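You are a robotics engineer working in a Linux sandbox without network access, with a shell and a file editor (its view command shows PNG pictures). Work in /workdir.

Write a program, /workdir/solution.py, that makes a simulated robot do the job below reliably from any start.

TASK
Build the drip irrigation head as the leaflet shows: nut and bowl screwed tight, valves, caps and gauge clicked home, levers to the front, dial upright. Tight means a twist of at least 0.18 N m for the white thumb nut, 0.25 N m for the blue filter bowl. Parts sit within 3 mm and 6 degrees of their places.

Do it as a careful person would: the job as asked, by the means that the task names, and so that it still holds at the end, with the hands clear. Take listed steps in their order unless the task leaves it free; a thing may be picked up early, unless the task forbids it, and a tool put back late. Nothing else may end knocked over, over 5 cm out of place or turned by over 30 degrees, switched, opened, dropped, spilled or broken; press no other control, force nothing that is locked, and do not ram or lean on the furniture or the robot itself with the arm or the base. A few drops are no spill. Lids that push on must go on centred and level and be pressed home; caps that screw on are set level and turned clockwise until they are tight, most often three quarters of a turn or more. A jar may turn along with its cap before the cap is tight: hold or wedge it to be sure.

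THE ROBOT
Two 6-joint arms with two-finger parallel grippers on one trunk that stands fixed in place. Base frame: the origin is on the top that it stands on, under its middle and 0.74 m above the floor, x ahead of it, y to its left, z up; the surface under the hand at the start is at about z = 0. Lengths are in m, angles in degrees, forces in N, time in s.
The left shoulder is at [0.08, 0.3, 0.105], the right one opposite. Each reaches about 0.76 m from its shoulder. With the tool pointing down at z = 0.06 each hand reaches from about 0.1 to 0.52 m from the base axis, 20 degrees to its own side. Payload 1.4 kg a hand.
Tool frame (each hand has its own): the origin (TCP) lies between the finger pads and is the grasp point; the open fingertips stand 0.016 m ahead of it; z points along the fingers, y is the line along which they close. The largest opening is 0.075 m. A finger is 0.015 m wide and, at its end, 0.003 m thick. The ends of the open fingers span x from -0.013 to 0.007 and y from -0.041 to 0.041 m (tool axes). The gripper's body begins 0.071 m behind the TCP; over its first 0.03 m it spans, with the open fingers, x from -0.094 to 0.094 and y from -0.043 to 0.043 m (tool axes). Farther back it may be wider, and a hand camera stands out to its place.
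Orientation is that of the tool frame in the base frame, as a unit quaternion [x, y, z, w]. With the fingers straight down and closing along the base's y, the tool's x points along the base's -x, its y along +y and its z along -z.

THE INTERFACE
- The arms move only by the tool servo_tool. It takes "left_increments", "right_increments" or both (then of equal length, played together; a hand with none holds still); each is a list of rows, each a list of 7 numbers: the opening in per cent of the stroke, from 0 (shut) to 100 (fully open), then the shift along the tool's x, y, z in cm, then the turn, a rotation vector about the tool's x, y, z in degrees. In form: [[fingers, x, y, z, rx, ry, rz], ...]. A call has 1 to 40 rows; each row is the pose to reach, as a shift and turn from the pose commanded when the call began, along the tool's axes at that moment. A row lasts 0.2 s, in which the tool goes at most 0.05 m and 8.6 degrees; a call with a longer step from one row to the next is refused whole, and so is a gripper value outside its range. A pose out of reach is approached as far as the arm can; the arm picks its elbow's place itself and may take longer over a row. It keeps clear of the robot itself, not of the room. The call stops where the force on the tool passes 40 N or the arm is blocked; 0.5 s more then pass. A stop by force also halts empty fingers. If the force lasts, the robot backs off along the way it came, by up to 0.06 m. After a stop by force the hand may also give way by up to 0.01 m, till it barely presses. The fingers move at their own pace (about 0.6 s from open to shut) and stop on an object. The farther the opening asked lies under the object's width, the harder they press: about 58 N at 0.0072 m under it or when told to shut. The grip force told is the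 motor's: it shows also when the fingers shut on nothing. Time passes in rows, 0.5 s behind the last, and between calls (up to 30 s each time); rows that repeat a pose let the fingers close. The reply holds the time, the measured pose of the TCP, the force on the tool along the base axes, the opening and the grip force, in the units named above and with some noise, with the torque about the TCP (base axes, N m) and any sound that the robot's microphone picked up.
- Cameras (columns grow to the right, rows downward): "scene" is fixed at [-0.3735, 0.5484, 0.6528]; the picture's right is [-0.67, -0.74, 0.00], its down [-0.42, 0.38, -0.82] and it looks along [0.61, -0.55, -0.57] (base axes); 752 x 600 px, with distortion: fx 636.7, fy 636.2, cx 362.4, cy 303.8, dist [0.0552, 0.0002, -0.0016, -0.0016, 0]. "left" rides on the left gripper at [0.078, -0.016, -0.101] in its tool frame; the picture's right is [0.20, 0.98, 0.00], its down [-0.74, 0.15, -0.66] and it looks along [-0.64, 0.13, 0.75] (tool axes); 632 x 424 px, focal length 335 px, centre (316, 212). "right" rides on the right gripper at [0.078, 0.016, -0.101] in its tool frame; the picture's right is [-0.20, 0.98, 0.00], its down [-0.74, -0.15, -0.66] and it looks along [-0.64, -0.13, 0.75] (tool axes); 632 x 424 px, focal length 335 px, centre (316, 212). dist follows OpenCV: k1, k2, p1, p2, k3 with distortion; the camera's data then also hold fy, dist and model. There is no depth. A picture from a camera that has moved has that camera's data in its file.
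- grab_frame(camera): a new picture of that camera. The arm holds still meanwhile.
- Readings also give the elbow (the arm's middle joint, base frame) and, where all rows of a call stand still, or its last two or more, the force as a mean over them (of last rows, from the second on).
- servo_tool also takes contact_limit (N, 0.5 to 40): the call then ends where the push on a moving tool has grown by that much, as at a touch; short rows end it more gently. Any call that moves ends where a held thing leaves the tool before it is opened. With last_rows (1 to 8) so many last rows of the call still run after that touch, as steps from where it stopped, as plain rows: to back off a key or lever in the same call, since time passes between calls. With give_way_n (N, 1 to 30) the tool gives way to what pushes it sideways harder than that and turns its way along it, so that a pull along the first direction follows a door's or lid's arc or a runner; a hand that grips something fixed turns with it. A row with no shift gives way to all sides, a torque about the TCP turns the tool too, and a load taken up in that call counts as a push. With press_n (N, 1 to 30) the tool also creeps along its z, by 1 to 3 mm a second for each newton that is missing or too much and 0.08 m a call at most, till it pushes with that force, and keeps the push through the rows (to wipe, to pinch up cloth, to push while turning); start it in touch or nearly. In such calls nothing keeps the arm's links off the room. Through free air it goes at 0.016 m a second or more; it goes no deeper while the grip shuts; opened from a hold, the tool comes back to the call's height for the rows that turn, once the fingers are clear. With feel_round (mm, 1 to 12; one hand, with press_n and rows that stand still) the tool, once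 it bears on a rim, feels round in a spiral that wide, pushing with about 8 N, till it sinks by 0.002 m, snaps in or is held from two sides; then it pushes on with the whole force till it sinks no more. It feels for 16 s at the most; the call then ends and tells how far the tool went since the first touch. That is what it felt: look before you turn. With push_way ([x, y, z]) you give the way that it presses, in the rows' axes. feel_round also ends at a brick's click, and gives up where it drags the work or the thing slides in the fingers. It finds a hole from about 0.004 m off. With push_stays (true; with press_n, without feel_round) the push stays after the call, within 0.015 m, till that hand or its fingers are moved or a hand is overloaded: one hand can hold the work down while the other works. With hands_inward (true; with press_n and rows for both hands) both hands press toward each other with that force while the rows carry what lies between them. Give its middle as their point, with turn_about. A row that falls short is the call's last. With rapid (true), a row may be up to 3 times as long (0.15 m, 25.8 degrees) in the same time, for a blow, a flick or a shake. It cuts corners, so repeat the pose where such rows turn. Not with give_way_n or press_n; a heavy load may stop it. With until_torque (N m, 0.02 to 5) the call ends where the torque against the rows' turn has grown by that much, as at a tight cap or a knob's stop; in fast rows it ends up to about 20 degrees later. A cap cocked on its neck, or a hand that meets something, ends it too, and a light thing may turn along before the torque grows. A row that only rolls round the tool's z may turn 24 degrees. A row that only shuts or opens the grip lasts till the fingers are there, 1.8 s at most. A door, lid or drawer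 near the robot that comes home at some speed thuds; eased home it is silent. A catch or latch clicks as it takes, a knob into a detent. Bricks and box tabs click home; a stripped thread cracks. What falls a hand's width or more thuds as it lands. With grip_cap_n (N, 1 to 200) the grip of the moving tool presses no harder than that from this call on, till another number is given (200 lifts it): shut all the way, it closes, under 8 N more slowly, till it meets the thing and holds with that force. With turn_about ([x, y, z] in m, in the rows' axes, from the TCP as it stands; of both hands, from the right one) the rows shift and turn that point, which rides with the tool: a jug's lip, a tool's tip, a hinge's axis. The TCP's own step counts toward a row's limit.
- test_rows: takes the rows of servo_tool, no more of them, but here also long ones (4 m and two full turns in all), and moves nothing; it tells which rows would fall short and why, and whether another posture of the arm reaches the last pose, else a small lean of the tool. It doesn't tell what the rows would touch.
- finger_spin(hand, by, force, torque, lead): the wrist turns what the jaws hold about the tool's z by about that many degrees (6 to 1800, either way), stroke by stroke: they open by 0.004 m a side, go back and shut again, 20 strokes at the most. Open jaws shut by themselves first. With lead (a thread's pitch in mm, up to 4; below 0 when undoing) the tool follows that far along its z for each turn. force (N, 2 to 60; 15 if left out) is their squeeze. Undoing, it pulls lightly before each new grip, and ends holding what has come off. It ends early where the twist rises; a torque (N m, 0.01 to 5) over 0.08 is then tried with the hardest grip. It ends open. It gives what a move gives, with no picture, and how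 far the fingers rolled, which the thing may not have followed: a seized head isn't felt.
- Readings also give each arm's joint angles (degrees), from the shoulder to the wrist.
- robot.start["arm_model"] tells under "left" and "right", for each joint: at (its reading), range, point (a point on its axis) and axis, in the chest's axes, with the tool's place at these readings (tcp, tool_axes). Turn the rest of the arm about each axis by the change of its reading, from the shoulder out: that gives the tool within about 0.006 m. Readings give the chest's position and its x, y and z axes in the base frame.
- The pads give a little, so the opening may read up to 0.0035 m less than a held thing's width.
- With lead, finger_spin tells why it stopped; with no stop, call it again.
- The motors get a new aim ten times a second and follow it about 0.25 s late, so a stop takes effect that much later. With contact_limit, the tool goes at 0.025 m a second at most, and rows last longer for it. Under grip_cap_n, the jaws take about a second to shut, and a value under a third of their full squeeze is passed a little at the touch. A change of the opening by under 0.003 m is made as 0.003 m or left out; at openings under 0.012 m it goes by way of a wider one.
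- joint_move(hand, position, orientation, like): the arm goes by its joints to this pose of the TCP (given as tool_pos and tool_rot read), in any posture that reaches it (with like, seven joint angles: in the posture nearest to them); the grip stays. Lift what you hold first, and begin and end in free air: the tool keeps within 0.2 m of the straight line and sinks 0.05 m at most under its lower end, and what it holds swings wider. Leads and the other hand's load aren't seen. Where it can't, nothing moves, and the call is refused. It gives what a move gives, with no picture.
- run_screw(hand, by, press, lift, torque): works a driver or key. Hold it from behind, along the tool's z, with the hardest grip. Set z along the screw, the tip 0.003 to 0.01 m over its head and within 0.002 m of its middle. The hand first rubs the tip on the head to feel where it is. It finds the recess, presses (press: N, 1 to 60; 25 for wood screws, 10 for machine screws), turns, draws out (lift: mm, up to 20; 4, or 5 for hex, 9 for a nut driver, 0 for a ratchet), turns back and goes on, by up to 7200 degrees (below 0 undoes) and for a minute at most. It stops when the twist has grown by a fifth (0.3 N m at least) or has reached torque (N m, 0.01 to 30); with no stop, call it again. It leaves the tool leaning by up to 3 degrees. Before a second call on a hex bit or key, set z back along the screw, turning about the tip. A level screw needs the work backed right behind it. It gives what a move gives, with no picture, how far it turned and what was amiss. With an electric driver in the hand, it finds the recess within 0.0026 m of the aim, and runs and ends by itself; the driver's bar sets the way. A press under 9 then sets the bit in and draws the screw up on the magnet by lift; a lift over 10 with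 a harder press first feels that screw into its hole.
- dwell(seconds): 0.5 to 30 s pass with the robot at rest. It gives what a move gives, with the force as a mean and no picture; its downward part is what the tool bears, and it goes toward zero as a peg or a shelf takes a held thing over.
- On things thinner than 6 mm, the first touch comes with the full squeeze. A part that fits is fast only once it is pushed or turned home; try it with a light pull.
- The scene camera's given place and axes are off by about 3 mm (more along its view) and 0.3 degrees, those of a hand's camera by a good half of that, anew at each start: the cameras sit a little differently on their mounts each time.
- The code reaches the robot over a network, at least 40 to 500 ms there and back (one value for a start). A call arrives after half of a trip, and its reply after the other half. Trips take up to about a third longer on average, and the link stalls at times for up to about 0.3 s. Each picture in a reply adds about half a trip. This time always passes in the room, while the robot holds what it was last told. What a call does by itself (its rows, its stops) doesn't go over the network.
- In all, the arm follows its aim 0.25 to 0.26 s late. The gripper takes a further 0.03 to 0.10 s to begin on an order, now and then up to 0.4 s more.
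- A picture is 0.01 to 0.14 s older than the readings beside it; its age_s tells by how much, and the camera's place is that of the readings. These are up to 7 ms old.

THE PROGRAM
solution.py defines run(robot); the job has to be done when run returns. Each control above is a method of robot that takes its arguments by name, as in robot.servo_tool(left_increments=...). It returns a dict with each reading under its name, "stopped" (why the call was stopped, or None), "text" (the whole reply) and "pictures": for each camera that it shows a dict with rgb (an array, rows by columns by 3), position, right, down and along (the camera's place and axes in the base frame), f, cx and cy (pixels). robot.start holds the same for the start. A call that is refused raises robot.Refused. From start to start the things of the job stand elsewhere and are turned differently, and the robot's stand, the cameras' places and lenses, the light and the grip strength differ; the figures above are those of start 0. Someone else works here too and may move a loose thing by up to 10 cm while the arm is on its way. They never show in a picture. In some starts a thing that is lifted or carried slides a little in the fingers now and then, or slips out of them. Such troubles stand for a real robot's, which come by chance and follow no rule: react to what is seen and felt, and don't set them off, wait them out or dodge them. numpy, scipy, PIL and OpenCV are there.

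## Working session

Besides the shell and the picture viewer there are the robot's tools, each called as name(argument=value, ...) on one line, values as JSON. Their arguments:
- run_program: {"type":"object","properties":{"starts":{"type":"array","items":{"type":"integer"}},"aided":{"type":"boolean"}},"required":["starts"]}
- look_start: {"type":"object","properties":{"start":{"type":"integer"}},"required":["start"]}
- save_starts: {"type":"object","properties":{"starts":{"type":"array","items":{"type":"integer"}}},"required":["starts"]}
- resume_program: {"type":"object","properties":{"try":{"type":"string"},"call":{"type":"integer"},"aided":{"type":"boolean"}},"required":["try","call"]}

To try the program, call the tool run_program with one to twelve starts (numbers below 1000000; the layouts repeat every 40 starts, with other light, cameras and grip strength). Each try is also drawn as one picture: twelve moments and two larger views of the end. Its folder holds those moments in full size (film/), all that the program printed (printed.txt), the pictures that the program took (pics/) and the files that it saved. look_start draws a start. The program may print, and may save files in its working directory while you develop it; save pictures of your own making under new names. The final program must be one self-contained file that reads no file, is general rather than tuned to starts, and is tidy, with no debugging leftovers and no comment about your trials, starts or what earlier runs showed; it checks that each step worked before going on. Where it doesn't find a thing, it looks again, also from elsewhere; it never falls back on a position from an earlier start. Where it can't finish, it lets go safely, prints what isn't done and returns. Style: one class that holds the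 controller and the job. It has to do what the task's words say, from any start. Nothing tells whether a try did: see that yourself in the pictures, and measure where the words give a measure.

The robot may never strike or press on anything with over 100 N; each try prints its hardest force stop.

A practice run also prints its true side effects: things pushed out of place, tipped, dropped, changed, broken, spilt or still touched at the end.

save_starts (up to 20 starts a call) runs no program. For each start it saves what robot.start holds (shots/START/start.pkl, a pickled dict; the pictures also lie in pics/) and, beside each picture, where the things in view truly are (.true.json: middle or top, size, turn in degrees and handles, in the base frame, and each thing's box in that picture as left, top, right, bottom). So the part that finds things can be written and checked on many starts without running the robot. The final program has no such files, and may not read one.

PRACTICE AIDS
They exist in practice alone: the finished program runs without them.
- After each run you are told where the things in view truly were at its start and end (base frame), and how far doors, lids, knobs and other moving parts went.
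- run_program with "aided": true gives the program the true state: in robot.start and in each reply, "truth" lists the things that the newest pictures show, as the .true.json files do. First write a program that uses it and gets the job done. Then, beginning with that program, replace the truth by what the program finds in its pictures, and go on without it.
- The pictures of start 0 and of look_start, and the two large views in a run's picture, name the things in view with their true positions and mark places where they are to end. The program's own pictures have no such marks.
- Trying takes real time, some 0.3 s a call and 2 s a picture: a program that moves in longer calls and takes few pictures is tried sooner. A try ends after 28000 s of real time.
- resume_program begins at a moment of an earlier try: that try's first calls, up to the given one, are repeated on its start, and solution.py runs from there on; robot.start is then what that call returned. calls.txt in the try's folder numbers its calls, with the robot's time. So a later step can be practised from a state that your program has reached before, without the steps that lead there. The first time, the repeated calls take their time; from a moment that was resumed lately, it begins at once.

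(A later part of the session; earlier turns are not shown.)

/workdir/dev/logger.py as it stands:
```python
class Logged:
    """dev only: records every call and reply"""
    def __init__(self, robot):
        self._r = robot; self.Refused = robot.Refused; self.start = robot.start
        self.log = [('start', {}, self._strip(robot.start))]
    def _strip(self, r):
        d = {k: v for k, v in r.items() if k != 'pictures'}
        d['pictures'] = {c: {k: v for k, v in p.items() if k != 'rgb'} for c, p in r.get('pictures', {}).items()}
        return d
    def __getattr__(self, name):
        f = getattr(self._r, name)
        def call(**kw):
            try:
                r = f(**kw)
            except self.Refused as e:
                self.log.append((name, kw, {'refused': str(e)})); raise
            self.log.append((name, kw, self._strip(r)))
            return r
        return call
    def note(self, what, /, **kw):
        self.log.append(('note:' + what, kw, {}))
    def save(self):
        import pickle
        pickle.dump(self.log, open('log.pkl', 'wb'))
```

```bash
cd /workdir && sed -n 1540,1930p solution.py
```

```text
        q, cameras = q[keep], cameras[keep]
        keep = self.rooms(arm, q, self.obstacles(arm, parked=True), STROKE).min(1) > 0.03
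        q, cameras = q[keep], cameras[keep]
        local = apply(inverse(cameras), points)
        view = arm.first_view
        seen = sample(view.window, project(view, apply(view.pose, local))) > 0
        return q, seen & (length(local) < 0.48) & (cameras[:, None, 2, 3] > 0.58 * length(local))

    def visit(self, arm, q):
        """Looks from that posture, with open fingers and the other arm out of the way."""
        self.take_over(arm)
        self.travel(arm, q, STROKE)
        return self.look(arm)

    def look_at(self, arm, point):
        """Looks at the point from close by and aslant."""
        ways = about(2, SPINS)[:, None] @ about(1, np.array([180, 170, 160]) * DEG)
        q = self.angles_for(arm, (pose(point, ways) @ pose([0.04, 0, -0.12])).reshape(-1, 4, 4))
        cramped = (room_in_joints(q) < 3 * DEG) | (self.rooms(arm, q, self.obstacles(arm), STROKE).min(1) < 0.008)
        return self.visit(arm, q[np.argmin(length(q - arm.q) + 9 * cramped + self.random.uniform(0, 0.5, len(q)))])

    def take_over(self, arm):
        """Leaves the bench to this arm."""
        self.busy, other = arm, self.other(arm)
        if np.abs(other.q - parked_posture(other)).max() > 5 * DEG:
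            self.travel(other, parked_posture(other))

    # ------------------------------------------------------------ getting its bearings

    def scene_view(self, reply):
        view = make_view(reply["pictures"]["scene"])
        view.robot = joined(self.frame(), *[self.arm_solids(arm, arm.q) for arm in self.arms])
        return view

    def find_bench(self):
        """Finds the manifold, with the rack and the ring's stand, and the leaflet in the scene camera's pictures."""
        views = [self.scene_view(self.robot.start)]
        for arm in self.arms:
            self.follow(arm, [raised(arm.q, 15 * DEG)])
        seeds = [pose([0.26, y, 0]) for y in np.arange(-0.35, 0.36, 0.14)]
        doubt = spread([0.01, 0.01, 0.002], [0.3 * DEG, 0.3 * DEG, 2 * DEG])
        for swing in (55, 5, 95, 30):
            for arm in self.arms:
                self.travel(arm, parked_posture(arm, swing * DEG))
            views.append(self.scene_view(self.robot.grab_frame(camera="scene")))
            fits = [search_bench(view, FIXTURES, seeds, (0.12, 0.08), view.robot, doubt) for view in views[-2:]]
            fit = max(fits, key=lambda fit: fit.score * min(fit.count, 300))
            bench = pose(fit.pose[:3, 3] * [1, 1, 0], about(2, turn_vector(fit.pose[:3, :3])[2]))
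            place, sure = find_leaflet(views, [hidden_by(view, view.robot) for view in views], fit.pose)
            if fit.score > 0.5 and fit.count > 150:
                self.bench, self.leaflet = bench, placed(LEAFLET, bench @ inverse(fit.pose) @ place)
                if sure > 0.15:
                    break
        if self.bench is None:
            raise Trouble("the manifold was not found")

    def find_errors(self, arm):
        """Looks at the fixtures from postures that lie far apart, which shows the arm's errors."""
        self.take_over(arm)
        marks = apply(self.bench, np.vstack([lattice([0], np.arange(-0.2, 0.31, 0.04), [0.03]), RACK_HOLES]))
        q, seen = self.viewpoints(arm, marks)
        apart = np.full(len(q), 1.3)
        for attempt in range(12):
            if len(arm.sightings) == 4:
                return
            if attempt in (4, 8) and len(arm.sightings) < 2:
                arm.errors, arm.doubt, arm.sightings, arm.local = 0 * arm.errors, spread(ERROR_SPREAD), [], None
            best = np.argmax(np.minimum(seen.sum(1), 9) / 9 + 0.5 * apart - 0.1 * length(q - arm.q))
            apart = np.minimum(apart, length(q - q[best]))
            self.visit(arm, q[best])
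        if len(arm.sightings) < 2:
            raise Trouble("the %s hand's camera does not make out the manifold" % arm.name)

    # ------------------------------------------------------------ finding the parts

    def search(self, found, near=None, looks=24):
        """Looks over the bench from ever new places, at first near the point given, until found() holds."""
        if found():
            return True
        spans = [np.arange(low, high, 0.025) for low, high in BENCH_TOP.T]
        points = apply(self.bench, lattice(*spans, [0.015]))
        points = points[distance_to(joined(self.leaflet, self.frame()), points) > 0.01]
        middle, span = (self.bench[:3, 3], 0.45) if near is None else (near, 0.12)
        worth = np.exp(-(length(points - middle) / span) ** 2) + 0.01
        options = [(arm, *self.viewpoints(arm, points)) for arm in self.arms]
        for _ in range(looks):
            merits = [seen @ worth / (3 + length(q - arm.q) + 2 * (arm is not self.busy)) for arm, q, seen in options]
            side = int(merits[1].max(initial=0) > merits[0].max(initial=0))
            (arm, q, seen), best = options[side], merits[side].argmax()
            view = self.visit(arm, q[best])
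            self.take_stock(view)
            worth[seen[best]] *= np.where(in_sight(view, points[seen[best]], joined(view.robot, self.fixed_solids())),
                                          0.03, 0.5)
            seen[best] = False
            if found():
                return True
        return False

    def stations(self, kind):
        """Poses off the bare bench at which a part of that kind may stand, and those that such parts were seen at."""
        stands = [*RING_ON_STAND, *RING_ON_NECK] if kind is RING else pose(RACK_HOLES) if kind.racked else []
        return ([self.bench @ stand for stand in stands] + [part.pose for part in self.loose_parts(kind)]
                + [place.pose for place in self.places_used if place.kind is kind])

    def note_part(self, view, part, fit):
        """Takes over what the fit says of a part; a turn that the view doesn't show stays as it was."""
        same = part.kind is fit.kind and angle_between(part.pose[:3, 2], fit.pose[:3, 2]) < 15 * DEG
        turned = read_turn(view, fit.kind, fit.pose)
        part.turn_known = turned is not None or same and part.turn_known
        part.pose = turned if turned is not None else turned_like(fit.pose, part.pose) if same else fit.pose
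        part.kind, part.quality = fit.kind, fit.quality

    def take_stock(self, view, near=None):
        """Brings the list of loose parts up to date with the view, all over or only round the point near."""
        def wanted(point):
            return near is None or length((point - near)[:2]) < 0.11

        def overlap(one, other):
            return distance_to(placed(one.kind.shape, one.pose), apply(other.pose, other.kind.middle[None]))[0] < 0.004

        known, unknown = self.fixed_solids(), joined(view.robot, self.leaflet)
        weigh_colours(view, self.bench, known, unknown)
        others, expected = joined(known, unknown), []
        for part in self.loose_parts():
            shape = placed(part.kind.shape, part.pose)
            outline = silhouette(view, shape, joined(others, self.loose_solids(but=part)))
            if outline.share > 0.45 and outline.whole > 0.65 and wanted(part.pose[:3, 3]):
                expected.append((part, bare_share(view, outline)))
            elif outline.whole > 0:
                mark_explained(view, shape)
        kinds = [kind for kind in KINDS if any(seat.kind is kind and not seat.done for seat in self.seats)]
        confirmed = []
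        for fit in find_parts(view, kinds, self.stations, others, wanted):
            part = next((part for part in self.loose_parts() if overlap(part, fit) or overlap(fit, part)), None)
            if part is None:
                part = SimpleNamespace(kind=None, pose=fit.pose, fitted=False, quality=0.0, turn_known=False)
                self.parts.append(part)
            if fit.quality * (1 if part.kind is fit.kind else 0.75) > part.quality:
                self.note_part(view, part, fit)
            confirmed.append(part)
        for part, bare in expected:
            if any(part is other for other in confirmed):
                continue
            fit = judge(view, part.kind, part.pose, joined(others, self.loose_solids(but=part)))
            if fit.score > 0.55 and fit.cover > 0.1:
                if fit.quality > part.quality:
                    self.note_part(view, part, fit)
            elif length(part.pose[:3, 3] - view.pose[:3, 3]) < 0.55:
                part.quality *= 0.6
                if bare > 0.6 or part.quality < 0.3:
                    self.forget(part)

    def forget(self, part):
        self.parts = [other for other in self.parts if other is not part]
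        self.last_seen = part.pose[:3, 3] * [1, 1, 0]

    def all_found(self):
        """Whether a part has been seen well for each seat that is still empty."""
        return all(sum(part.quality > 0.9 for part in self.loose_parts(kind))
                   >= sum(seat.kind is kind and not seat.done for seat in self.seats) for kind in KINDS)

    # ------------------------------------------------------------ choosing grasps and places

    def make_seats(self):
        """The parts' seats in the leaflet's order.

        Heights are those of a part's foot: where it is to end, where it rests before it is fastened, and where
        it passes the rims on its way down.
        """
        def add(kind, y, home, loose, rims, fastening=None, thread=None):
            def place(final):
                return make_place(kind, self.bench @ pose([0, y * MM, loose * MM]), np.array(rims) * MM, final,
                                  pushed=final and fastening == "push")

            self.seats.append(SimpleNamespace(kind=kind, pose=self.bench @ pose([0, y * MM, home * MM]), done=False,
                                              part=None, loose=place(False), final=place(True), thread=thread))

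        add(RING, FILTER_Y, 50, 68, [])
        for number in range(4):
            add(PACK, FILTER_Y, 72 + 14 * number, 72 + 14 * number, [138, 125])
        add(NUT, FILTER_Y, 128, 135, [138], "screw", SimpleNamespace(pitch=1.2 * MM, grip=9 * MM, twist=0.18))
        add(BOWL, FILTER_Y, 56, 65, [143, 128, 72], "screw", SimpleNamespace(pitch=3 * MM, grip=57 * MM, twist=0.25))
        add(GAUGE, GAUGE_Y, 44, 46, [58], "push")
        add(CAP, FILTER_Y, 155, 158, [167], "push")
        for colour, y in SOCKET_Y.items():
            add(VALVES[colour], y, 44, 46, [58], "push")
        for y in SOCKET_Y.values():
            add(HEAD, y, 100, 102, [112], "push")

    def free_spots(self, part, reach=0.0):
        """Clear spots on the bench that suit the one arm, the other, or both."""
        points = apply(self.bench, lattice(*[np.arange(low + 0.12, high - 0.1, 0.025) for low, high in BENCH_TOP.T], [0]))
        solids = joined(self.fixed_solids(), self.loose_solids(but=part), self.leaflet, self.frame())
        room = np.minimum(distance_to(solids, points + 0.012 * Z, 0.1), distance_to(solids, points + 0.1 * Z, 0.12) - 0.015)
        strain = np.array([(length((points - arm.base)[:, :2]) - 0.29) ** 2 for arm in self.arms])
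        spots = []
        for weights in ((1, 0), (0, 1), (1, 1)) * 2:
            best = np.argmin(weights @ strain - 0.6 * room)
            if room[best] > 0.02 + max(part.kind.width / 2, reach):
                spots.append(points[best])
            room = np.where(length(points - points[best]) < 0.08, 0, room)
        return spots

    def spare_places(self, part, lying, drop=0.0):
        """Places where the part can be put down, upright or lying, to be gripped anew; it is let go that high over them."""
        kind = part.kind
        if kind is RING:
            return [] if lying else [make_place(kind, self.bench @ pose(RING_STAND + 0.002 * Z), drop=drop)]
        if lying:
            rests = {round(rest[2, 2], 1): rest for rest in kind.rests[::-1] if abs(rest[2, 2]) < 0.6}
            return [make_place(kind, pose(spot, about(2, yaw)) @ rest, drop=drop) for rest in rests.values()
                    for spot in self.free_spots(part, 0.55 * kind.height) for yaw in SPINS[::2]]
        stands = apply(self.bench, RACK_HOLES if kind.racked else RACK_TOPS)
        room = distance_to(self.loose_solids(but=part), stands + 0.01 * Z)
        if kind.racked:
            return [make_place(kind, pose(hole), [0.022], drop=drop) for hole in stands[room > 0.012]]
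        stands = stands[room > kind.width / 2 + 0.004] if kind is not BOWL else []
        return [make_place(kind, pose(spot), drop=drop) for spot in (*self.free_spots(part), *stands)]

    def grasp_costs(self, arm, part, place, grasps, slant=SLANT):
        """What speaks against holding the part at that place, and just above it, by each of the grasps.

        Fingers that close on a steeper slant than usual stay a little higher, off the bench.
        """
        kind, tools = part.kind, (place.pose @ grasps).reshape(-1, 4, 4)
        costs = np.full(len(tools), np.inf)
        lean = np.arccos(-tools[:, 2, 2].clip(-1, 1))
        chosen = np.nonzero((lean < (26 if place.pushed else 61) * DEG) & (np.abs(tools[:, 2, 1]) < slant))[0]
        tools = shifted(tools, np.outer(np.abs(tools[:, 2, 1]) > SLANT, 0.004 * Z))
        stages = np.array([tools[chosen], shifted(tools[chosen], place.rise * Z)])
        near = room_in_joints(backward(arm.base, stages)).min(0) > -6 * DEG
        chosen, stages = chosen[near], stages[:, near]
        if len(chosen):
            solids = self.obstacles(arm, but=part, parked=True)
            if kind is RING:
                solids = solids[length((solids["centre"] - place.pose[:3, 3])[:, :2]) > 0.01]
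            q = self.angles_for(arm, stages)
            spare = room_in_joints(q).min(0)
            rooms = self.rooms(arm, q, solids, min(kind.width + 0.012, STROKE), floor=-0.001)
            rooms = rooms.reshape(q.shape[:2] + (-1,)).min(0)
            rooms[:, FINGERTIP_BALLS:] -= 0.002
            cost = 2 * np.maximum(1 - spare / (7 * DEG), 0) ** 2 + 0.3 * (np.maximum(1 - rooms / 0.012, 0) ** 2).sum(1)
            cost += 10 * np.maximum(1 - rooms[:, -1] / GUARD_ROOM, 0) ** 2
            cost += (lean[chosen] / ((14 if place.pushed else 40) * DEG)) ** 2 + (tools[chosen, 2, 1] / 0.15) ** 2
            cost += 0.15 * (q[0, :, 5] / (90 * DEG)) ** 2 + (length(stages[0, :, :2, 3] - arm.base[:2]) / 0.45) ** 4
            for failed in self.failed:
                away = twist_between(failed, stages[0])
                cost += 3 * np.exp(-(length(away[:, :3]) / 0.025) ** 2 - (length(away[:, 3:]) / (20 * DEG)) ** 2)
            if kind is RING and place.final:
                outward = unit((place.pose[:3, 3] - arm.base) * [1, 1, 0])
                cost += 1 + (stages[0, :, :3, 3] - place.pose[:3, 3]) @ outward / 0.026
            lack = np.max([-3 * rooms[:, :FINGERTIP_BALLS].min(1) / MM, -rooms.min(1) / MM, 6 * (1 - spare / DEG), 0 * spare], 0)
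            costs[chosen] = np.where(lack < 4.5, cost + 3 * np.minimum(lack, 1) + 3 * lack, np.inf)
        return costs.reshape(grasps.shape[:-2])

    def turn_away(self, arm, tools, settled):
        """What it costs to bring the hand round to those poses; more so once it has had its look."""
        turned = length(twist_between(self.tool_of(arm), tools.reshape(-1, 4, 4))[:, 3:]).reshape(tools.shape[:-2])
        if arm is not self.busy:
            return 0 * turned + (3 if settled else 0.8)
        return np.minimum(turned / (30 * DEG), 3) if settled else 0.1 * turned

    def plan(self, part, seat, settled=False):
        """The arm and the grasp with which the part's cheapest way to its seat begins.

        Each of the places that it may pass through gets the cost from there on, for each turn of the part.
        """
        kind = part.kind
        grasps, own = self.grasps[kind.name]
        here = make_place(kind, part.pose)
        slant = 0.51 if kind is not RING and abs(part.pose[2, 2]) < 0.6 else SLANT
        first = np.array([self.grasp_costs(arm, part, here, grasps, slant) + own
                          + self.turn_away(arm, part.pose @ grasps, settled) for arm in self.arms])
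        places = [seat.final]
        if kind is RING and length(part.pose[:3, 3] - apply(self.bench, RING_STAND)) > 0.007:
            places = []
        tables, total, to_go = [], first + np.inf, None
        for enough, *spares in ((9,), (15, False), (24, True), (0, True, 0.006)) if np.isfinite(first.min()) else ():
            if spares:
                places = places + self.spare_places(part, *spares)
            tables += [[self.grasp_costs(arm, part, place, grasps) for arm in self.arms] for place in places[len(tables):]]
            if not places:
                continue
            turned = np.stack([np.roll(tables, -spin, 2) for spin in range(len(SPINS))], 1)
            barred = np.array([place.barred for place in places])
            final = np.array([[place.final] for place in places])
            to_go = barred + np.where(final, 0, 9 if kind is RING else np.inf)
            for _ in range(4):
                onward = (turned + to_go[..., None, None, None]).min((0, 1))
                again = barred + 4 + (turned + own + onward).min((2, 3, 4))
                to_go = np.where(final, to_go, np.minimum(to_go, again))
            if kind is GAUGE and not part.turn_known:
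                onward = (turned + np.where(final, np.inf, to_go)[..., None, None, None]).min((0, 1))
            total = first + onward
            if total.min() < first.min() + enough:
                break
        side, spin, tilt = np.unravel_index(total.argmin(), total.shape)
        return SimpleNamespace(cost=total.min(), arm=self.arms[side], grasp=grasps[spin, tilt], places=places, to_go=to_go)

    def send_aside(self, part, drop=0.0):
        """Changes the plan for a held part: it is put down next, or let go that high, if need be where it lay."""
        places = self.spare_places(part, False, drop) + self.spare_places(part, True, drop)
        to_go = [place.barred + 3 * (abs(place.pose[2, 2]) < 0.9) + 3 * part.troubles * len(place.rims) for place in places]
        if lowest_point(placed(part.kind.shape, part.pose)) < 0.003:
            places.append(make_place(part.kind, part.pose, drop=drop))
            to_go.append(places[-1].barred + 12)
        part.plan = SimpleNamespace(places=places, to_go=np.array(to_go))

    def choose_place(self, arm, settled):
        """The best place for the load as it sits in the fingers, and the pose that it is to rest at."""
        load = arm.load
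        grasps = pose(axes=about(2, SPINS)) @ inverse(load.grasp)
        for drop in (None, 0, 0.004, 0.008, 0.012):
            if drop is not None:
                self.send_aside(load, drop)
            places = load.plan.places
            costs = load.plan.to_go + [self.grasp_costs(arm, load, place, grasps)
                                       + self.turn_away(arm, place.pose @ grasps, settled) for place in places]
            if load.kind is GAUGE and not load.turn_known:
                costs[[place.final for place in places]] = np.inf
            if np.isfinite(costs).any():
                number, spin = np.unravel_index(costs.argmin(), costs.shape)
                return places[number], places[number].pose @ pose(axes=about(2, SPINS[spin]))
        raise Trouble("the %s cannot be put anywhere as it is held" % load.kind.name)

    # ------------------------------------------------------------ taking hold and letting go

    def choose_part(self, seat):
        """The part that is on its way to the seat already, or else the one that is easiest to get there."""
        def candidates():
            return [part for part in self.loose_parts(seat.kind) if part.quality > 0.9]

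        if any(part is seat.part for part in self.loose_parts(seat.kind)):
            return seat.part
        if not self.search(candidates, self.last_seen):
            raise Trouble("no %s is to be seen" % seat.kind.name)
        return min(candidates(), key=lambda part: self.plan(part, seat).cost)

    def reach_for(self, part, seat):
        """Brings a hand over the part for a close look, and returns the plan that holds after it."""
        plan, asked = self.plan(part, seat), False
        for _ in range(4):
            if not np.isfinite(plan.cost):
                self.forget(part)
                raise Trouble("the %s cannot be gripped where it lies" % seat.kind.name)
            arm, tool = plan.arm, part.pose @ plan.grasp
            self.take_over(arm)
            self.trying = tool
            self.travel(arm, self.leaning(arm, self.drawn_back(arm, tool), PADS), opening_for(part.kind, plan.grasp))
            part.quality = min(part.quality, 1.0)
            self.take_stock(self.look(arm), part.pose[:3, 3])
            if part.kind is not seat.kind or part.quality <= 1.0:
                self.forget(part)
                raise Trouble("the %s is not where it was seen" % seat.kind.name)
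            if part.kind.turns and part.pose[2, 2] > 0.9 and not (part.turn_known or asked):
                self.search(lambda: part.turn_known, part.pose[:3, 3], 4)
                asked = True
            plan = self.plan(part, seat, settled=True)
            change = twist_between(self.drawn_back(arm, part.pose @ plan.grasp), self.tool_of(arm))
            if np.isfinite(plan.cost) and plan.arm is arm and length(change[:3]) < 0.02 and length(change[3:]) < 40 * DEG:
                return plan
        raise Trouble("the %s does not stay in view" % seat.kind.name)

    def come_down(self, arm, tool, place, clearance, deeper):
        """Brings the pads to the place from straight above."""
        self.approach(arm, tool, PADS, clearance, 1.0 * MM)
        free = arm.push
        for _ in range(3):
            self.sink(arm, PADS, place - deeper * Z, touching=False)
            height = apply(self.tool_of(arm), PADS)[2] - place[2]
            if height < 0.002 or arm.push > free + 6:
                break
        if height > 0.004:
            raise Trouble("the fingers stand on something")
        self.trim(arm, PADS, place, 1.5 * MM)

    def slip_in(self, arm, tool):
        """Brings the fingers to that pose along their own line, going on wherever the robot's guard stops them."""
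        for back, within in ((0.024, 0.003), (0, 0.002)):
            goal = tool @ pose(-back * Z)
            for _ in range(3):
                with suppress(Trouble):
                    self.glide(arm, goal, pace=0.25, touching=True)
                miss = np.abs(apply(inverse(goal) @ self.tool_of(arm), PADS) - PADS)
                if miss[1] < within and miss.max() < 2 * within:
                    break
        if miss.max() > 0.005:
            raise Trouble("the fingers do not get round the part")

    def pick_up(self, part, plan):
        """Grips the part as planned and lifts it."""
```

```bash
cd /workdir && sed -n 1930,2320p solution.py
```

```text
        """Grips the part as planned and lifts it."""
        arm, kind, tool = plan.arm, part.kind, part.pose @ plan.grasp
        arm.opening, self.trying = opening_for(kind, plan.grasp), tool
        place, slanted = apply(tool, PADS), abs(tool[2, 1]) > SLANT
        if kind is RING:
            place -= 0.004 * Z * (part.pose[2, 3] < 0.006)
            self.come_down(arm, tool, place, 0.01, 0.002)
        elif slanted or self.guard_room_at(arm, shifted(tool, np.outer([0, 0.02], Z))).min() < GUARD_ROOM + 0.004:
            self.slip_in(arm, tool @ pose(-0.003 * slanted * Z))
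        else:
            self.come_down(arm, tool, place, 0.018, 0)
        self.squeeze(arm, span_of(kind, plan.grasp), kind.squeeze, kind.name)
        tool = self.tool_of(arm)
        if kind is RING:
            tool = shifted(tool, (place - apply(tool, PADS))[2] * Z)
        self.forget(part)
        part.grasp = part.gripped = centred(kind, inverse(tool) @ part.pose)
        part.gap, part.plan, part.troubles, arm.load = arm.gap, plan, 0, part
        self.glide(arm, self.lifted(arm, tool, 0.03 * Z))
        if abs(arm.gap - part.gap) > 0.003:
            self.glide(arm, tool, touching=True)
            self.let_go(arm, part.pose)
            raise Trouble("the %s slid through the fingers" % kind.name)
        if kind.lever:
            self.check_load(arm, lever_shows=True)

    def squeeze(self, arm, span, force, name):
        self.set_fingers(arm, 0, rows=5, grip_cap_n=force)
        if not max(span - 0.005, span / 3) < arm.gap < span + 0.003:
            raise Trouble("the fingers did not close on the %s (gap %.0f mm)" % (name, arm.gap / MM))

    def check_load(self, arm, lever_shows=False):
        """Looks how the load sits in the fingers: as it was gripped, unless it has clearly slid.

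        A valve's turn is read only where its lever shows, which it doesn't before the socket of its colour.
        """
        view, load = self.look(arm), arm.load
        tool, others = self.tool_of(arm), self.surroundings(view)

        def fitted(pitch, shift, swing, search, sunk=0, spin=0):
            guess = tool @ motion(PADS, np.r_[0, 0, 0, pitch * DEG * Y]) @ load.gripped @ pose(-sunk * MM * Z, about(2, spin * DEG))
            doubt = spread_at(spread([shift * MM, 0.5 * MM, shift * MM], np.array([0.5, swing, 0.5]) * DEG),
                              tool @ pose(PADS), guess[:3, 3])
            doubt[3:, 3:] += np.outer(guess[:3, 2], guess[:3, 2]) * (4 * DEG * lever_shows) ** 2
            return fit_model(view, in_shadow(load.kind.shape), guess, doubt, others, search)

        fit = max((fitted(0, 0.8, 1.2, 0, spin=spin) for spin in ((0, -7, 7) if lever_shows else (0,))), key=lambda fit: fit.score)
        slid = fitted(0, 4, 2, 28)
        if max(fit.score, slid.score) < 0.5:
            far = [fitted(pitch, 4, 5, 20) for pitch in (-10, 10, -22, 22)]
            far += [fitted(0, 4, 2, 20, sunk) for sunk in (14, 24) if load.kind.height > 0.06]
            swung = max(far, key=lambda fit: fit.score)
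            slid = swung if swung.score > max(fit.score, slid.score) + 0.15 else slid
        pixels = project(view, np.array([apply(one.pose, load.kind.middle) for one in (fit, slid)]))
        if slid.score > max(fit.score + (0.1 if length(pixels[1] - pixels[0]) > 4 else 0.3), 0.35):
            fit, load.gripped = slid, inverse(tool) @ slid.pose
        if fit.score > 0.3:
            turned = read_turn(view, load.kind, fit.pose)
            if turned is not None and load.kind is HEAD and load.turn_known and turned[:3, 0] @ fit.pose[:3, 0] > 0.97:
                turned = turned_like(turned, fit.pose, 0.5)
            load.grasp = inverse(tool) @ (fit.pose if turned is None else turned)
            load.turn_known |= turned is not None
            load.gripped = turned_like(load.gripped, load.grasp)

    def let_go(self, arm, target):
        """Leaves the load at the target, and draws the hand back to where it has it in view."""
        self.relax(arm)
        part, arm.load = arm.load, None
        part.pose, part.quality = target, 1.0
        self.parts.append(part)
        self.set_fingers(arm, 0.013 if part.kind is RING else opening_for(part.kind, inverse(part.grasp)) - 0.002, rows=3)
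        self.draw_back(arm)

    def draw_back(self, arm):
        tool = self.tool_of(arm)
        above = self.lifted(arm, tool, 0.02 * Z)
        path = self.line_to(arm, above, PADS) + self.line_to(arm, self.drawn_back(arm, tool), PADS, above)
        self.follow(arm, path, 0.4, 2, touching=True)

    # ------------------------------------------------------------ bringing a part to a place

    def holding_at(self, arm, target, height=None):
        """The tool's pose with the load at the target, or with its foot at that height over it."""
        return shifted(target, 0 if height is None else (height - target[2, 3]) * Z) @ inverse(arm.load.grasp)

    def foot_of(self, arm):
        return (self.tool_of(arm) @ arm.load.grasp)[:3, 3]

    def carry(self, arm):
        """Carries the load over the best place for it, and returns the place and the pose to rest at."""
        place, target = self.choose_place(arm, False)
        for _ in range(3):
            self.trying = self.holding_at(arm, target)
            height = 0.158 if place.final and place.kind is RING else target[2, 3] + place.rise + 0.006
            self.travel(arm, self.leaning(arm, self.holding_at(arm, target, height), arm.load.grasp[:3, 3]))
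            self.check_load(arm)
            before, (place, target) = target, self.choose_place(arm, True)
            if length(target[:3, 3] - before[:3, 3]) < 0.002 and angle_between(self.trying[:3, 0], self.holding_at(arm, target)[:3, 0]) < 20 * DEG:
                return place, target
        raise Trouble("the %s does not sit still in the fingers" % arm.load.kind.name)

    def pass_rim(self, arm, target, rim, bottom, narrow):
        """Lowers the load's foot past a rim; where it stands on the rim, it lifts it and tries round about."""
        entry, depth = max(rim - 0.004, bottom), max(rim - 0.014, bottom - 0.002 * narrow)
        for offset in SEEK:
            aim = shifted(target, offset)
            self.approach(arm, self.holding_at(arm, aim, entry), arm.load.grasp[:3, 3], rim + 0.004 - entry,
                          (0.6 if narrow else 1.5) * MM)
            if narrow or offset.any():
                self.check_load(arm)
                self.trim(arm, arm.load.grasp[:3, 3], aim[:3, 3], 0.4 * MM)
            foot, goal = arm.load.grasp[:3, 3], self.holding_at(arm, aim, entry)
            free, flex = arm.push, FLEX * min(1, angle_between(goal[:3, 2], -Z) / (25 * DEG)) ** 2
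            self.sink(arm, foot, apply(goal, foot), self.line_to(arm, self.holding_at(arm, aim, depth), foot, goal))
            rest = arm.aim
            for force in (0, 3, 8) if narrow else (0, 3):
                if force:
                    self.press(arm, rest, foot, force)
                if self.snaps or self.foot_of(arm)[2] + flex * max(arm.push - free, 0) < max(rim - 0.0035, (rim + bottom) / 2):
                    return
            self.glide(arm, self.holding_at(arm, aim, rim + 0.007), foot, touching=True)
        raise Trouble("the %s does not go in" % arm.load.kind.name)

    def set_down(self, arm, place, target):
        """Lowers the load until it rests at the target."""
        height = target[2, 3]
        for rim, following in zip(place.rims, place.rims[1:] + [None]):
            self.pass_rim(arm, target, rim, height if following is None else following + 0.005, following is None)
        if place.pushed:
            return self.push_home(arm)
        foot = arm.load.grasp[:3, 3]
        if not place.rims:
            self.approach(arm, self.holding_at(arm, target), foot, 0.008, 1.5 * MM)
            self.sink(arm, foot, target[:3, 3] - 0.003 * Z)
        for press in (0.002, 0.006, 0.012):
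            if self.foot_of(arm)[2] < height + (0.0015 if place.rims else 0.0028):
                return
            self.glide(arm, self.holding_at(arm, target, height - press), foot, touching=True)
        if self.foot_of(arm)[2] > height + (0.004 if place.rims or place.final else 0.011):
            raise Trouble("the %s does not come down to its place" % arm.load.kind.name)

    def push_home(self, arm):
        """Pushes the load down, ever harder, until it clicks."""
        rest = arm.aim
        for force in range(8, 45, 4):
            if self.snaps or self.press(arm, rest, arm.load.grasp[:3, 3], force)["stopped"]:
                break
        self.drive(arm, [rest], 0.25)
        if not self.snaps:
            raise Trouble("the %s did not click home" % arm.load.kind.name)

    def press_ring(self, part, seat):
        """Presses down the ring where it hangs cocked on the neck.

        While its high side stands over the neck, both fingertips tip that side down and draw it off the neck's top.
        Once it is all round the neck, they take the neck between them and push the ring to the shoulder.
        """
        high = np.arctan2(-part.pose[1, 2], -part.pose[0, 2])
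        steep = part.pose[2, 2] < np.cos(19 * DEG)
        gap, radius, across, depth = (0.03, 0.017, 0, 0.07) if steep else (0.053, 0, 90, 0.057)
        spot = make_place(RING, pose(seat.pose[:3, 3] * [1, 1, 0] + radius * heading(high) + depth * Z))
        spins, tilts = lattice(high + (across + np.array([0, 12, -12, 180, 192, 168])) * DEG, np.arange(168, 193, 6) * DEG).T
        ways = pose(axes=about(2, spins) @ about(1, tilts)) @ pose(-TIPS)
        costs = np.array([self.grasp_costs(arm, part, spot, ways) + self.turn_away(arm, spot.pose @ ways, False)
                          + 2 * np.abs(np.sin(spins - high - across * DEG)) for arm in self.arms])
        if not np.isfinite(costs.min()):
            raise Trouble("neither hand can press the ring down")
        side, best = np.unravel_index(costs.argmin(), costs.shape)
        arm, tool = self.arms[side], spot.pose @ ways[best]
        self.take_over(arm)
        self.trying = tool
        self.travel(arm, self.leaning(arm, shifted(tool, (0.155 - depth) * Z), TIPS), gap)
        self.look(arm)
        self.approach(arm, tool, TIPS, (0.088 if steep else 0.08) - depth, 0.8 * MM)
        path = self.line_to(arm, tool, TIPS) + self.line_to(arm, shifted(tool, 0.01 * steep * heading(high)), TIPS, tool)
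        self.follow(arm, path, 0.1, 2, touching=True)
        if not steep and apply(self.tool_of(arm), TIPS)[2] > depth + 0.006:
            self.press(arm, arm.aim, TIPS, 6)
        self.relax(arm)

    # ------------------------------------------------------------ screwing

    def best_stroke(self, part, seat):
        """The arm that can turn the part farthest at a time, and its tool poses along that stroke."""
        tilts = np.array([0, 8, -8, 16, -16, 24, -24]) * DEG
        grasps = pose(seat.thread.grip * Z, about(2, -SPINS)[:, None] @ about(1, np.pi - tilts)) @ pose(-PADS)
        place = make_place(part.kind, seat.loose.pose)
        place.rise, strokes = -0.005, []
        for arm in self.arms:
            costs = self.grasp_costs(arm, part, place, grasps)
            for first, tilt in np.argwhere(np.isfinite(costs)):
                spins = np.roll(np.arange(len(SPINS)), -first)
                spins = spins[:np.argmin(np.isfinite(costs[spins, tilt]))]
                merit = len(spins) - 0.25 * costs[spins, tilt].sum() - abs(tilts[tilt]) / (5 * DEG)
                if len(spins) > 3:
                    strokes.append((merit, arm, place.pose @ grasps[spins, tilt]))
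        if not strokes:
            raise Trouble("neither hand can turn the %s" % part.kind.name)
        return max(strokes, key=lambda stroke: stroke[0])[1:]

    def withstands(self, arm, tool, axis, twist):
        """Turns the gripped part on in small steps, and tells whether it holds out against that twist."""
        held = 0
        for angle in np.arange(3, 25, 3) * DEG:
            self.follow(arm, [self.angles_for(arm, motion(axis, np.r_[0, 0, -0.003, -angle * Z]) @ tool)], 0.3, 2, True)
            held += arm.twist > twist
            if held == 2 or arm.twist > 1.3 * twist:
                return True
        return False

    def screw_tight(self, part, seat):
        """Turns the part clockwise, stroke by stroke, until it takes clearly more twist than it has to hold."""
        kind, thread = part.kind, seat.thread
        arm, tools = self.best_stroke(part, seat)
        at = door = int(np.abs(self.angles_for(arm, tools)[:, 5]).argmin())
        travel, step = seat.loose.pose[2, 3] - seat.pose[2, 3], thread.pitch / len(SPINS)
        sunk = np.clip(seat.loose.pose[2, 3] - part.pose[2, 3], 0, travel)
        opening, self.trying = min(kind.width + 0.015, STROKE), tools[door]
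        self.take_over(arm)
        self.travel(arm, self.leaning(arm, shifted(tools[door], (kind.height - thread.grip + 0.02) * Z), PADS), opening)
        self.look(arm)
        self.glide(arm, shifted(tools[door], -sunk * Z))
        twists, firm, tight = [], False, False
        for _ in range(int((travel + 3 * thread.pitch) / step / (len(tools) - 1)) + 4):
            stroke = shifted(tools, -min(sunk, travel) * Z)
            self.follow(arm, self.angles_for(arm, stroke[at::-1]), hold=2)
            self.trim(arm, PADS, apply(stroke[0], PADS), 1.2 * MM)
            self.squeeze(arm, kind.width, np.interp((sunk - travel) / thread.pitch, (1, 3), (30, 58)) if firm else 22, kind.name)
            running = np.clip(np.median(twists), 0.04, 0.14) if twists else 0.1
            tight = firm and self.withstands(arm, self.tool_of(arm), seat.pose[:3, 3], running + 1.5 * thread.twist)
            if not tight:
                pace = 1.0 if sunk + len(tools) * step < travel - 0.2 * thread.pitch else 0.55
                path = self.angles_for(arm, shifted(stroke[1 + 2 * firm:], -0.004 * Z))
                stopped = self.follow(arm, path, pace, 2, True, until_torque=0.16)["stopped"]
                twists.append(arm.twist)
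            at = int(length(twist_between(self.tool_of(arm), stroke)[:, 3:]).argmin())
            sunk += at * step
            part.pose = shifted(seat.loose.pose, -min(sunk, travel) * Z)
            arm.opening = opening
            self.relax(arm, 3)
            if tight:
                break
            firm = bool(stopped) or twists[-1] > running + 0.12 or sunk > travel + 0.7 * thread.pitch
        self.follow(arm, self.angles_for(arm, stroke[np.linspace(at, door, abs(at - door) + 1, dtype=int)]), hold=2)
        self.glide(arm, shifted(stroke[door], max(kind.height - thread.grip + 0.02, 0.05) * Z))
        if not tight:
            raise Trouble("the %s does not come tight" % kind.name)

    # ------------------------------------------------------------ the job

    def tick_off(self, part, seat):
        part.pose, part.fitted, seat.done = turned_like(seat.pose, part.pose), True, True

    def inspect_ring(self, arm, part, seat):
        """Looks how the ring lies round the neck, and ticks its seat off if it is down on the shoulder."""
        tool = self.tool_of(arm)
        self.glide(arm, shifted(tool, (0.17 - tool[2, 3]) * Z), touching=True)
        for _ in range(3):
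            view = self.look_at(arm, seat.pose[:3, 3] + 0.01 * Z)
            others = self.surroundings(view, but=part)
            down = fit_model(view, RING.shape, shifted(seat.pose, MM * Z), spread([0.7 * MM] * 3, [DEG] * 3), others, 0, (3, 2, 2))
            fit = find_ring(view, [*(self.bench @ RING_ON_NECK), shifted(seat.pose, 0.02 * Z)], others)
            if down.score > max(fit.score - 0.17, 0.5):
                return self.tick_off(part, seat)
            if fit.score > 0.55:
                part.pose = fit.pose
                return None
        self.forget(part)
        raise Trouble("the ring is not on the neck")

    def inspect(self, arm, part, seat):
        """Looks whether the part sits at its seat, and if so ticks the seat off."""
        view, kind = self.look(arm), part.kind
        doubt = spread(np.array([0.5, 0.5, 3]) * MM, np.array([2, 2, 0.01]) * DEG)
        fit = max((fit_model(view, kind.shape, shifted(seat.pose, rise * Z), doubt, self.surroundings(view, but=part))
                   for rise in (0, 0.004, 0.008)), key=lambda fit: fit.score)
        miss = twist_between(seat.pose, fit.pose)
        if fit.score < 0.35 or length(miss[:3]) > 0.003:
            self.take_stock(view, seat.pose[:3, 3])
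            raise Trouble("the %s does not sit right" % kind.name)
        self.tick_off(part, seat)

    def advance(self, seat):
        """Takes a part one move nearer to being fitted at the seat."""
        if self.busy.load is None:
            part = seat.part = self.choose_part(seat)
            away = length((part.pose - seat.pose)[:2, 3])
            if seat.thread and away < 0.004:
                self.screw_tight(part, seat)
                return self.inspect(self.busy, part, seat)
            if part.kind is RING and away < 0.01:
                self.press_ring(part, seat)
                return self.inspect_ring(self.busy, part, seat)
            self.pick_up(part, self.reach_for(part, seat))
        arm, part = self.busy, self.busy.load
        if not self.deliver(arm).final or seat.thread:
            return
        if seat.final.pushed:
            self.tick_off(part, seat)
        elif part.kind is RING:
            self.inspect_ring(arm, part, seat)
        else:
            self.inspect(arm, part, seat)

    def deliver(self, arm):
        """Brings the load to its next place, and returns that place."""
        place, target = self.carry(arm)
        self.snaps = 0
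        self.places_used.append(place)
        self.set_down(arm, place, target)
        self.let_go(arm, target)
        return place

    def back_off(self):
        """After a trouble, lifts the hand clear and notes its pose as one to avoid."""
        arm = self.busy
        if self.trying is not None:
            self.failed.append(self.trying)
        self.trying = None
        if arm.load is not None:
            arm.load.troubles += 1
            if arm.load.troubles > 1:
                self.send_aside(arm.load)
        elif arm.opening < 0.001:
            self.set_fingers(arm, max(arm.gap + 0.012, 0.02))
        if self.tool_of(arm)[2, 3] < 0.22:
            self.draw_back(arm)

    def persist(self, step, done, troubles):
        """Repeats the step until done() holds, backing off after each trouble; tells whether it came to that."""
        action = step
        for _ in range(2 * troubles + 12):
            try:
                if action is step and (done() or troubles <= 0):
                    break
                action()
                action = step
            except Trouble as trouble:
                print("Trouble: %s." % trouble)
                troubles -= action is step
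                action = self.back_off if action is step else step
        return done()

    def fill(self, seat):
        self.failed, self.places_used, self.last_seen = [], [], None
        if not self.persist(lambda: self.advance(seat), lambda: seat.done, 10):
            raise Trouble("the %s could not be fitted" % seat.kind.name)

    def prepare(self):
        self.find_bench()
        self.make_seats()
        for arm in self.arms:
            self.find_errors(arm)
        self.search(self.all_found)

    def clear_away(self):
        """Puts down what a hand still holds, and parks both arms."""
        def step():
            arm = self.busy
            if arm.load is not None:
                self.send_aside(arm.load)
                self.deliver(arm)
            self.take_over(self.other(arm))
            self.take_over(arm)

        def parked():
            return all(arm.load is None and np.abs(arm.q - parked_posture(arm)).max() <= 5 * DEG for arm in self.arms)

        self.persist(step, parked, 4)

    def build(self):
        try:
            self.prepare()
            for seat in self.seats:
                self.fill(seat)
        except Trouble as trouble:
            print("Stopped: %s." % trouble)
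        self.clear_away()
        left = [seat.kind.name for seat in self.seats if not seat.done] if self.seats else ["all parts"]
        print("Not fitted: %s." % ", ".join(left) if left else "The head is built.")


def run(robot):
    Assembler(robot).build()
```

```bash
cd /workdir && awk 'length>125{print FILENAME": "FNR": "length}' solution.py | wc -l; awk 'length>130{print FILENAME": "FNR": "length}' solution.py; grep -n "# dev" src/* | cut -c1-170 | head -60; python3 -m pyflakes solution.py 2>&1 | head; grep -n "\.match\b\|\.edges\b\|\.miss\b\|\.covariance\b\|\.owners\b\|\.tint\b" solution.py | cut -c1-160
```

```text
15
solution.py: 820: 132
solution.py: 883: 131
solution.py: 1132: 134
solution.py: 1970: 132
solution.py: 1976: 131
solution.py: 2027: 147
solution.py: 2190: 131
src/26_parts.py:135:    view.lead = lead  # dev
src/26_parts.py:240:            if fit is not None and hasattr(view, 'tried'): view.tried.append((fit, fits))  # dev
src/30_arm.py:23:UNITS = np.r_[[MM] * 3, [DEG] * 3]  # dev
src/40_job.py:60:            arm.force = np.array(reply[arm.name + "_ft_force"])  # dev
src/40_job.py:63:        self.truth = reply.get("truth")  # dev
src/40_job.py:66:    def versus(self, kind, p):  # dev
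src/40_job.py:67:        return versus(self, kind, p)  # dev
src/40_job.py:68:  # dev
src/40_job.py:205:            self.robot.note("aim", arm=arm.name, aim=arm.aim, q=arm.q, way=arm.way)  # dev
src/40_job.py:206:            if reply["stopped"] or reply.get("heard"): print("    !", reply["t"], reply["stopped"], reply.get("heard"), arm.force)  # dev
src/40_job.py:305:            self.robot.note("miss", miss=place - now)  # dev
src/40_job.py:315:        self.robot.note("miss", miss=place - apply(self.tool_of(arm), point))  # dev
src/40_job.py:377:        self.truth = reply.get("truth")  # dev
src/40_job.py:404:        if not view.anchored or fit.surprise > 3.5: print("    look", arm.name, "score %.2f n %d reach %d surprise %.1f" % (fit.score, fit.count, reach,
src/40_job.py:405:        self.robot.note("look", robot=view.robot, leaflet=self.leaflet, arm=arm.name, camera=view.pose, q=arm.q, play=arm.play, gap=arm.gap, bench=self.
src/40_job.py:469:            print("bench %.2f %d leaflet %.2f" % (fit.score, fit.count, sure), place[:2, 3], turn_vector(place[:3, :3])[2] / DEG)  # dev
src/40_job.py:476:        self.robot.note("bench", bench=self.bench, leaflet=bench @ inverse(fit.pose) @ place, sure=sure)  # dev
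src/60_do.py:28:            print("  seen %s q %.1f turn_known %s" % (part.kind.name, part.quality, part.turn_known), self.versus(part.kind, part.pose))  # dev
src/60_do.py:37:            print("  plan %s %.1f lean %.0f change" % (plan.arm.name, plan.cost, angle_between((part.pose @ plan.grasp)[:3, 2], -Z) / DEG), change / UNITS
src/60_do.py:51:        print("  at grasp", twist_between(tool, self.tool_of(arm)) / UNITS, arm.push - free)  # dev
src/60_do.py:64:                print("  slip in", back, twist_between(goal, self.tool_of(arm)) / UNITS, miss / MM, arm.force, self.guard_room_at(arm, goal[None]) / MM)  
src/60_do.py:124:        print("  load %.2f %.1f" % (fit.score, fit.surprise), twist_between(load.gripped, inverse(tool) @ fit.pose) / UNITS, "slid %.2f" % slid.score, tw
src/60_do.py:184:            print("  over rim %.0f" % (rim / MM), twist_between(target, self.tool_of(arm) @ arm.load.grasp) / UNITS)  # dev
src/60_do.py:191:                print("  sunk", force, twist_between(target, self.tool_of(arm) @ arm.load.grasp) / UNITS, arm.push - free, self.versus(arm.load.kind, tar
src/60_do.py:209:            print("  down", twist_between(target, self.tool_of(arm) @ arm.load.grasp) / UNITS, arm.push, self.versus(arm.load.kind, target))  # dev
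src/60_do.py:222:        print("  pushed", force, arm.force, self.foot_of(arm) / MM, self.versus(arm.load.kind, self.tool_of(arm) @ arm.load.grasp))  # dev
src/60_do.py:252:        print("  ring pressed", arm.name, steep, twist_between(tool, self.tool_of(arm)) / UNITS, arm.force, self.versus(RING, seat.pose))  # dev
src/60_do.py:255:            print("  harder", twist_between(tool, self.tool_of(arm)) / UNITS, arm.force, self.versus(RING, seat.pose))  # dev
src/60_do.py:283:            print("  firm %.0f" % (angle / DEG), arm.twist, twist_between(tool, self.tool_of(arm)) / UNITS)  # dev
src/60_do.py:301:        print("  stroke", arm.name, len(tools), door, "lean %.0f" % (angle_between(tools[0, :3, 2], -Z) / DEG))  # dev
src/60_do.py:318:            print("  stroke at %d sunk %.1f" % (at, sunk / MM), arm.twist, twist_between(stroke[at], self.tool_of(arm)) / UNITS, self.versus(kind, seat.p
src/60_do.py:343:            print("  ring %.2f %.2f n %d tilt %.0f high %.0f z %.1f" % (down.score, fit.score, fit.count, np.arccos(fit.pose[2, 2]) / DEG, np.arctan2(-fi
src/60_do.py:359:        print("  inspect %s score %.2f n %d" % (kind.name, fit.score, fit.count), miss / UNITS, self.versus(kind, seat.pose))  # dev
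src/60_do.py:390:        print("  to", "final" if place.final else "spare", target[:3, 3] / MM, "lean %.0f" % (angle_between(self.holding_at(arm, target)[:3, 2], -Z) / DE
python3.13: No module named pyflakes
566:        found.edges, found.match, found.miss = edges, match, miss
569:    found.covariance = np.linalg.inv(found.information + stiffness)
692:    view.tint = code - typical - sums[..., :3] / (sums[..., 3:] + 0.02)
693:    view.misfits = np.minimum(misfits(view.tint), 9)
```

```bash
cd /workdir && awk 'length>122{print FNR": "$0}' solution.py; cat /tmp/ed.py; cat dev/build.py
```

```text
257:                                          *[rod((20.8, 31), 1.7, "black", (x, y)) for x in (-5.5, 5.5) for y in (-5.5, 5.5)]),
267: HAND = joined(block((-95, 10), (-70, 70), (-100, -55), "black", False), block((-45, 10), (-55, 55), (-55, 18), "black", False),
268:               rod((-170, -100), 42, "black", (-44, 0), traced=False), block((10, 102), (-38, 38), (-126, -84), "black", False))
773:     left, middle, right = (np.log(sample(view.image, project(view, barbs + k * MM * across)) + 12) for k in (-2.8, 0, 2.8))
819:     rough = sorted((fit_model(view, RING.shape, guess, doubt, others, 0, (4,)) for guess in guesses), key=lambda fit: -fit.score)
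820:     return max((fit_model(view, RING.shape, fit.pose, doubt, others, 0, (3, 2, 2)) for fit in rough[:6]), key=lambda fit: fit.score)
874:             areas *= [number > 0 and area > 6e-5 and wanted(spot) for number, (area, spot) in enumerate(zip(areas, spots))]
879:                       for gain, p in guesses_at(view, kind, centres[best], stats[best, 2:4].max(), stations(kind), others)]
883:             if fit is not None and fit.score > 0.35 and fit.cover > 0.45 and fit.outline.share > 0.45 and fit.outline.whole > 0.62:
1043:     hand = [(x, sign * y, z, r) for x, y, z, r in ((-8, half - 2.5, -14, 43), (-3, half + 14.5, -61, 39), (-58, 33, -64, 58))
1047:     feet = joined(*[placed(block((-13, 13), (-83, 83), (-50, 50), "black"), pose(one.base * [1, 1, 0])) for one in (arm, other)])
1127:     """Where a part can rest, with the heights of the rims that it passes on its way there and the turns it may not have."""
1132:                            barred=np.where(fits, 0.5 * drop / MM, np.inf), rise=max([0.02] + [rim + 0.008 - p[2, 3] for rim in rims]))
1508:         view.robot = joined(self.frame(), self.arm_solids(arm, arm.q)[:1], self.arm_solids(self.other(arm), self.other(arm).q))
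1733:         room = np.minimum(distance_to(solids, points + 0.012 * Z, 0.1), distance_to(solids, points + 0.1 * Z, 0.12) - 0.015)
1744:         """Places where the part can be put down, upright or lying, to be gripped anew; it is let go that high over them."""
1791:             lack = np.max([-3 * rooms[:, :FINGERTIP_BALLS].min(1) / MM, -rooms.min(1) / MM, 6 * (1 - spare / DEG), 0 * spare], 0)
1820:             tables += [[self.grasp_costs(arm, part, place, grasps) for arm in self.arms] for place in places[len(tables):]]
1837:         return SimpleNamespace(cost=total.min(), arm=self.arms[side], grasp=grasps[spin, tilt], places=places, to_go=to_go)
1842:         to_go = [place.barred + 3 * (abs(place.pose[2, 2]) < 0.9) + 3 * part.troubles * len(place.rims) for place in places]
1970:             guess = tool @ motion(PADS, np.r_[0, 0, 0, pitch * DEG * Y]) @ load.gripped @ pose(-sunk * MM * Z, about(2, spin * DEG))
1976:         fit = max((fitted(0, 0.8, 1.2, 0, spin=spin) for spin in ((0, -7, 7) if lever_shows else (0,))), key=lambda fit: fit.score)
2027:             if length(target[:3, 3] - before[:3, 3]) < 0.002 and angle_between(self.trying[:3, 0], self.holding_at(arm, target)[:3, 0]) < 20 * DEG:
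2048:                 if self.snaps or self.foot_of(arm)[2] + flex * max(arm.push - free, 0) < max(rim - 0.0035, (rim + bottom) / 2):
2091:         spins, tilts = lattice(high + (across + np.array([0, 12, -12, 180, 192, 168])) * DEG, np.arange(168, 193, 6) * DEG).T
2157:             self.squeeze(arm, kind.width, np.interp((sunk - travel) / thread.pitch, (1, 3), (30, 58)) if firm else 22, kind.name)
2190:             down = fit_model(view, RING.shape, shifted(seat.pose, MM * Z), spread([0.7 * MM] * 3, [DEG] * 3), others, 0, (3, 2, 2))
import re
def sub(f,a,b,n=1):
    s=open(f).read(); assert s.count(a)==n,(f,a[:60],s.count(a)); open(f,'w').write(s.replace(a,b))
def between(f,a,b,new):
    s=open(f).read(); i=s.index(a); j=s.index(b,i); open(f,'w').write(s[:i]+new+s[j:])
M,V,F,P,A,J,L,D=['/workdir/src/%s.py'%n for n in '10_models 20_vision 25_find 26_parts 30_arm 40_job 50_plan 60_do'.split()]
"""python3 dev/build.py [extra.py ...] -> dev build with logger;  python3 dev/build.py final -> clean build"""
import sys,glob
parts=[open(f).read() for f in sorted(glob.glob('/workdir/src/[0-8]*.py'))]
if sys.argv[1:]==['final']:
    s=''.join(parts)+open('/workdir/src/90_run.py').read()
    s=''.join(l for l in s.splitlines(True) if not l.rstrip().endswith('# dev'))
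else:
    s=''.join(parts)+'\n\n'+open('/workdir/dev/logger.py').read()+'\n'+''.join(open(f).read() for f in sys.argv[1:])+'''
_dbg=[]
def print(*a,**k):
    if not _dbg: _dbg.append(open('dbg.txt','w'))
    _dbg[0].write(' '.join(str(x) for x in a)+'\\n'); _dbg[0].flush()
def run(robot):
    np.set_printoptions(precision=2,suppress=True,linewidth=200)
    robot=Logged(robot)
    try: go(robot)
    finally: robot.save()
'''
compile(s,'solution.py','exec')
open('/workdir/solution.py','w').write(s)
```

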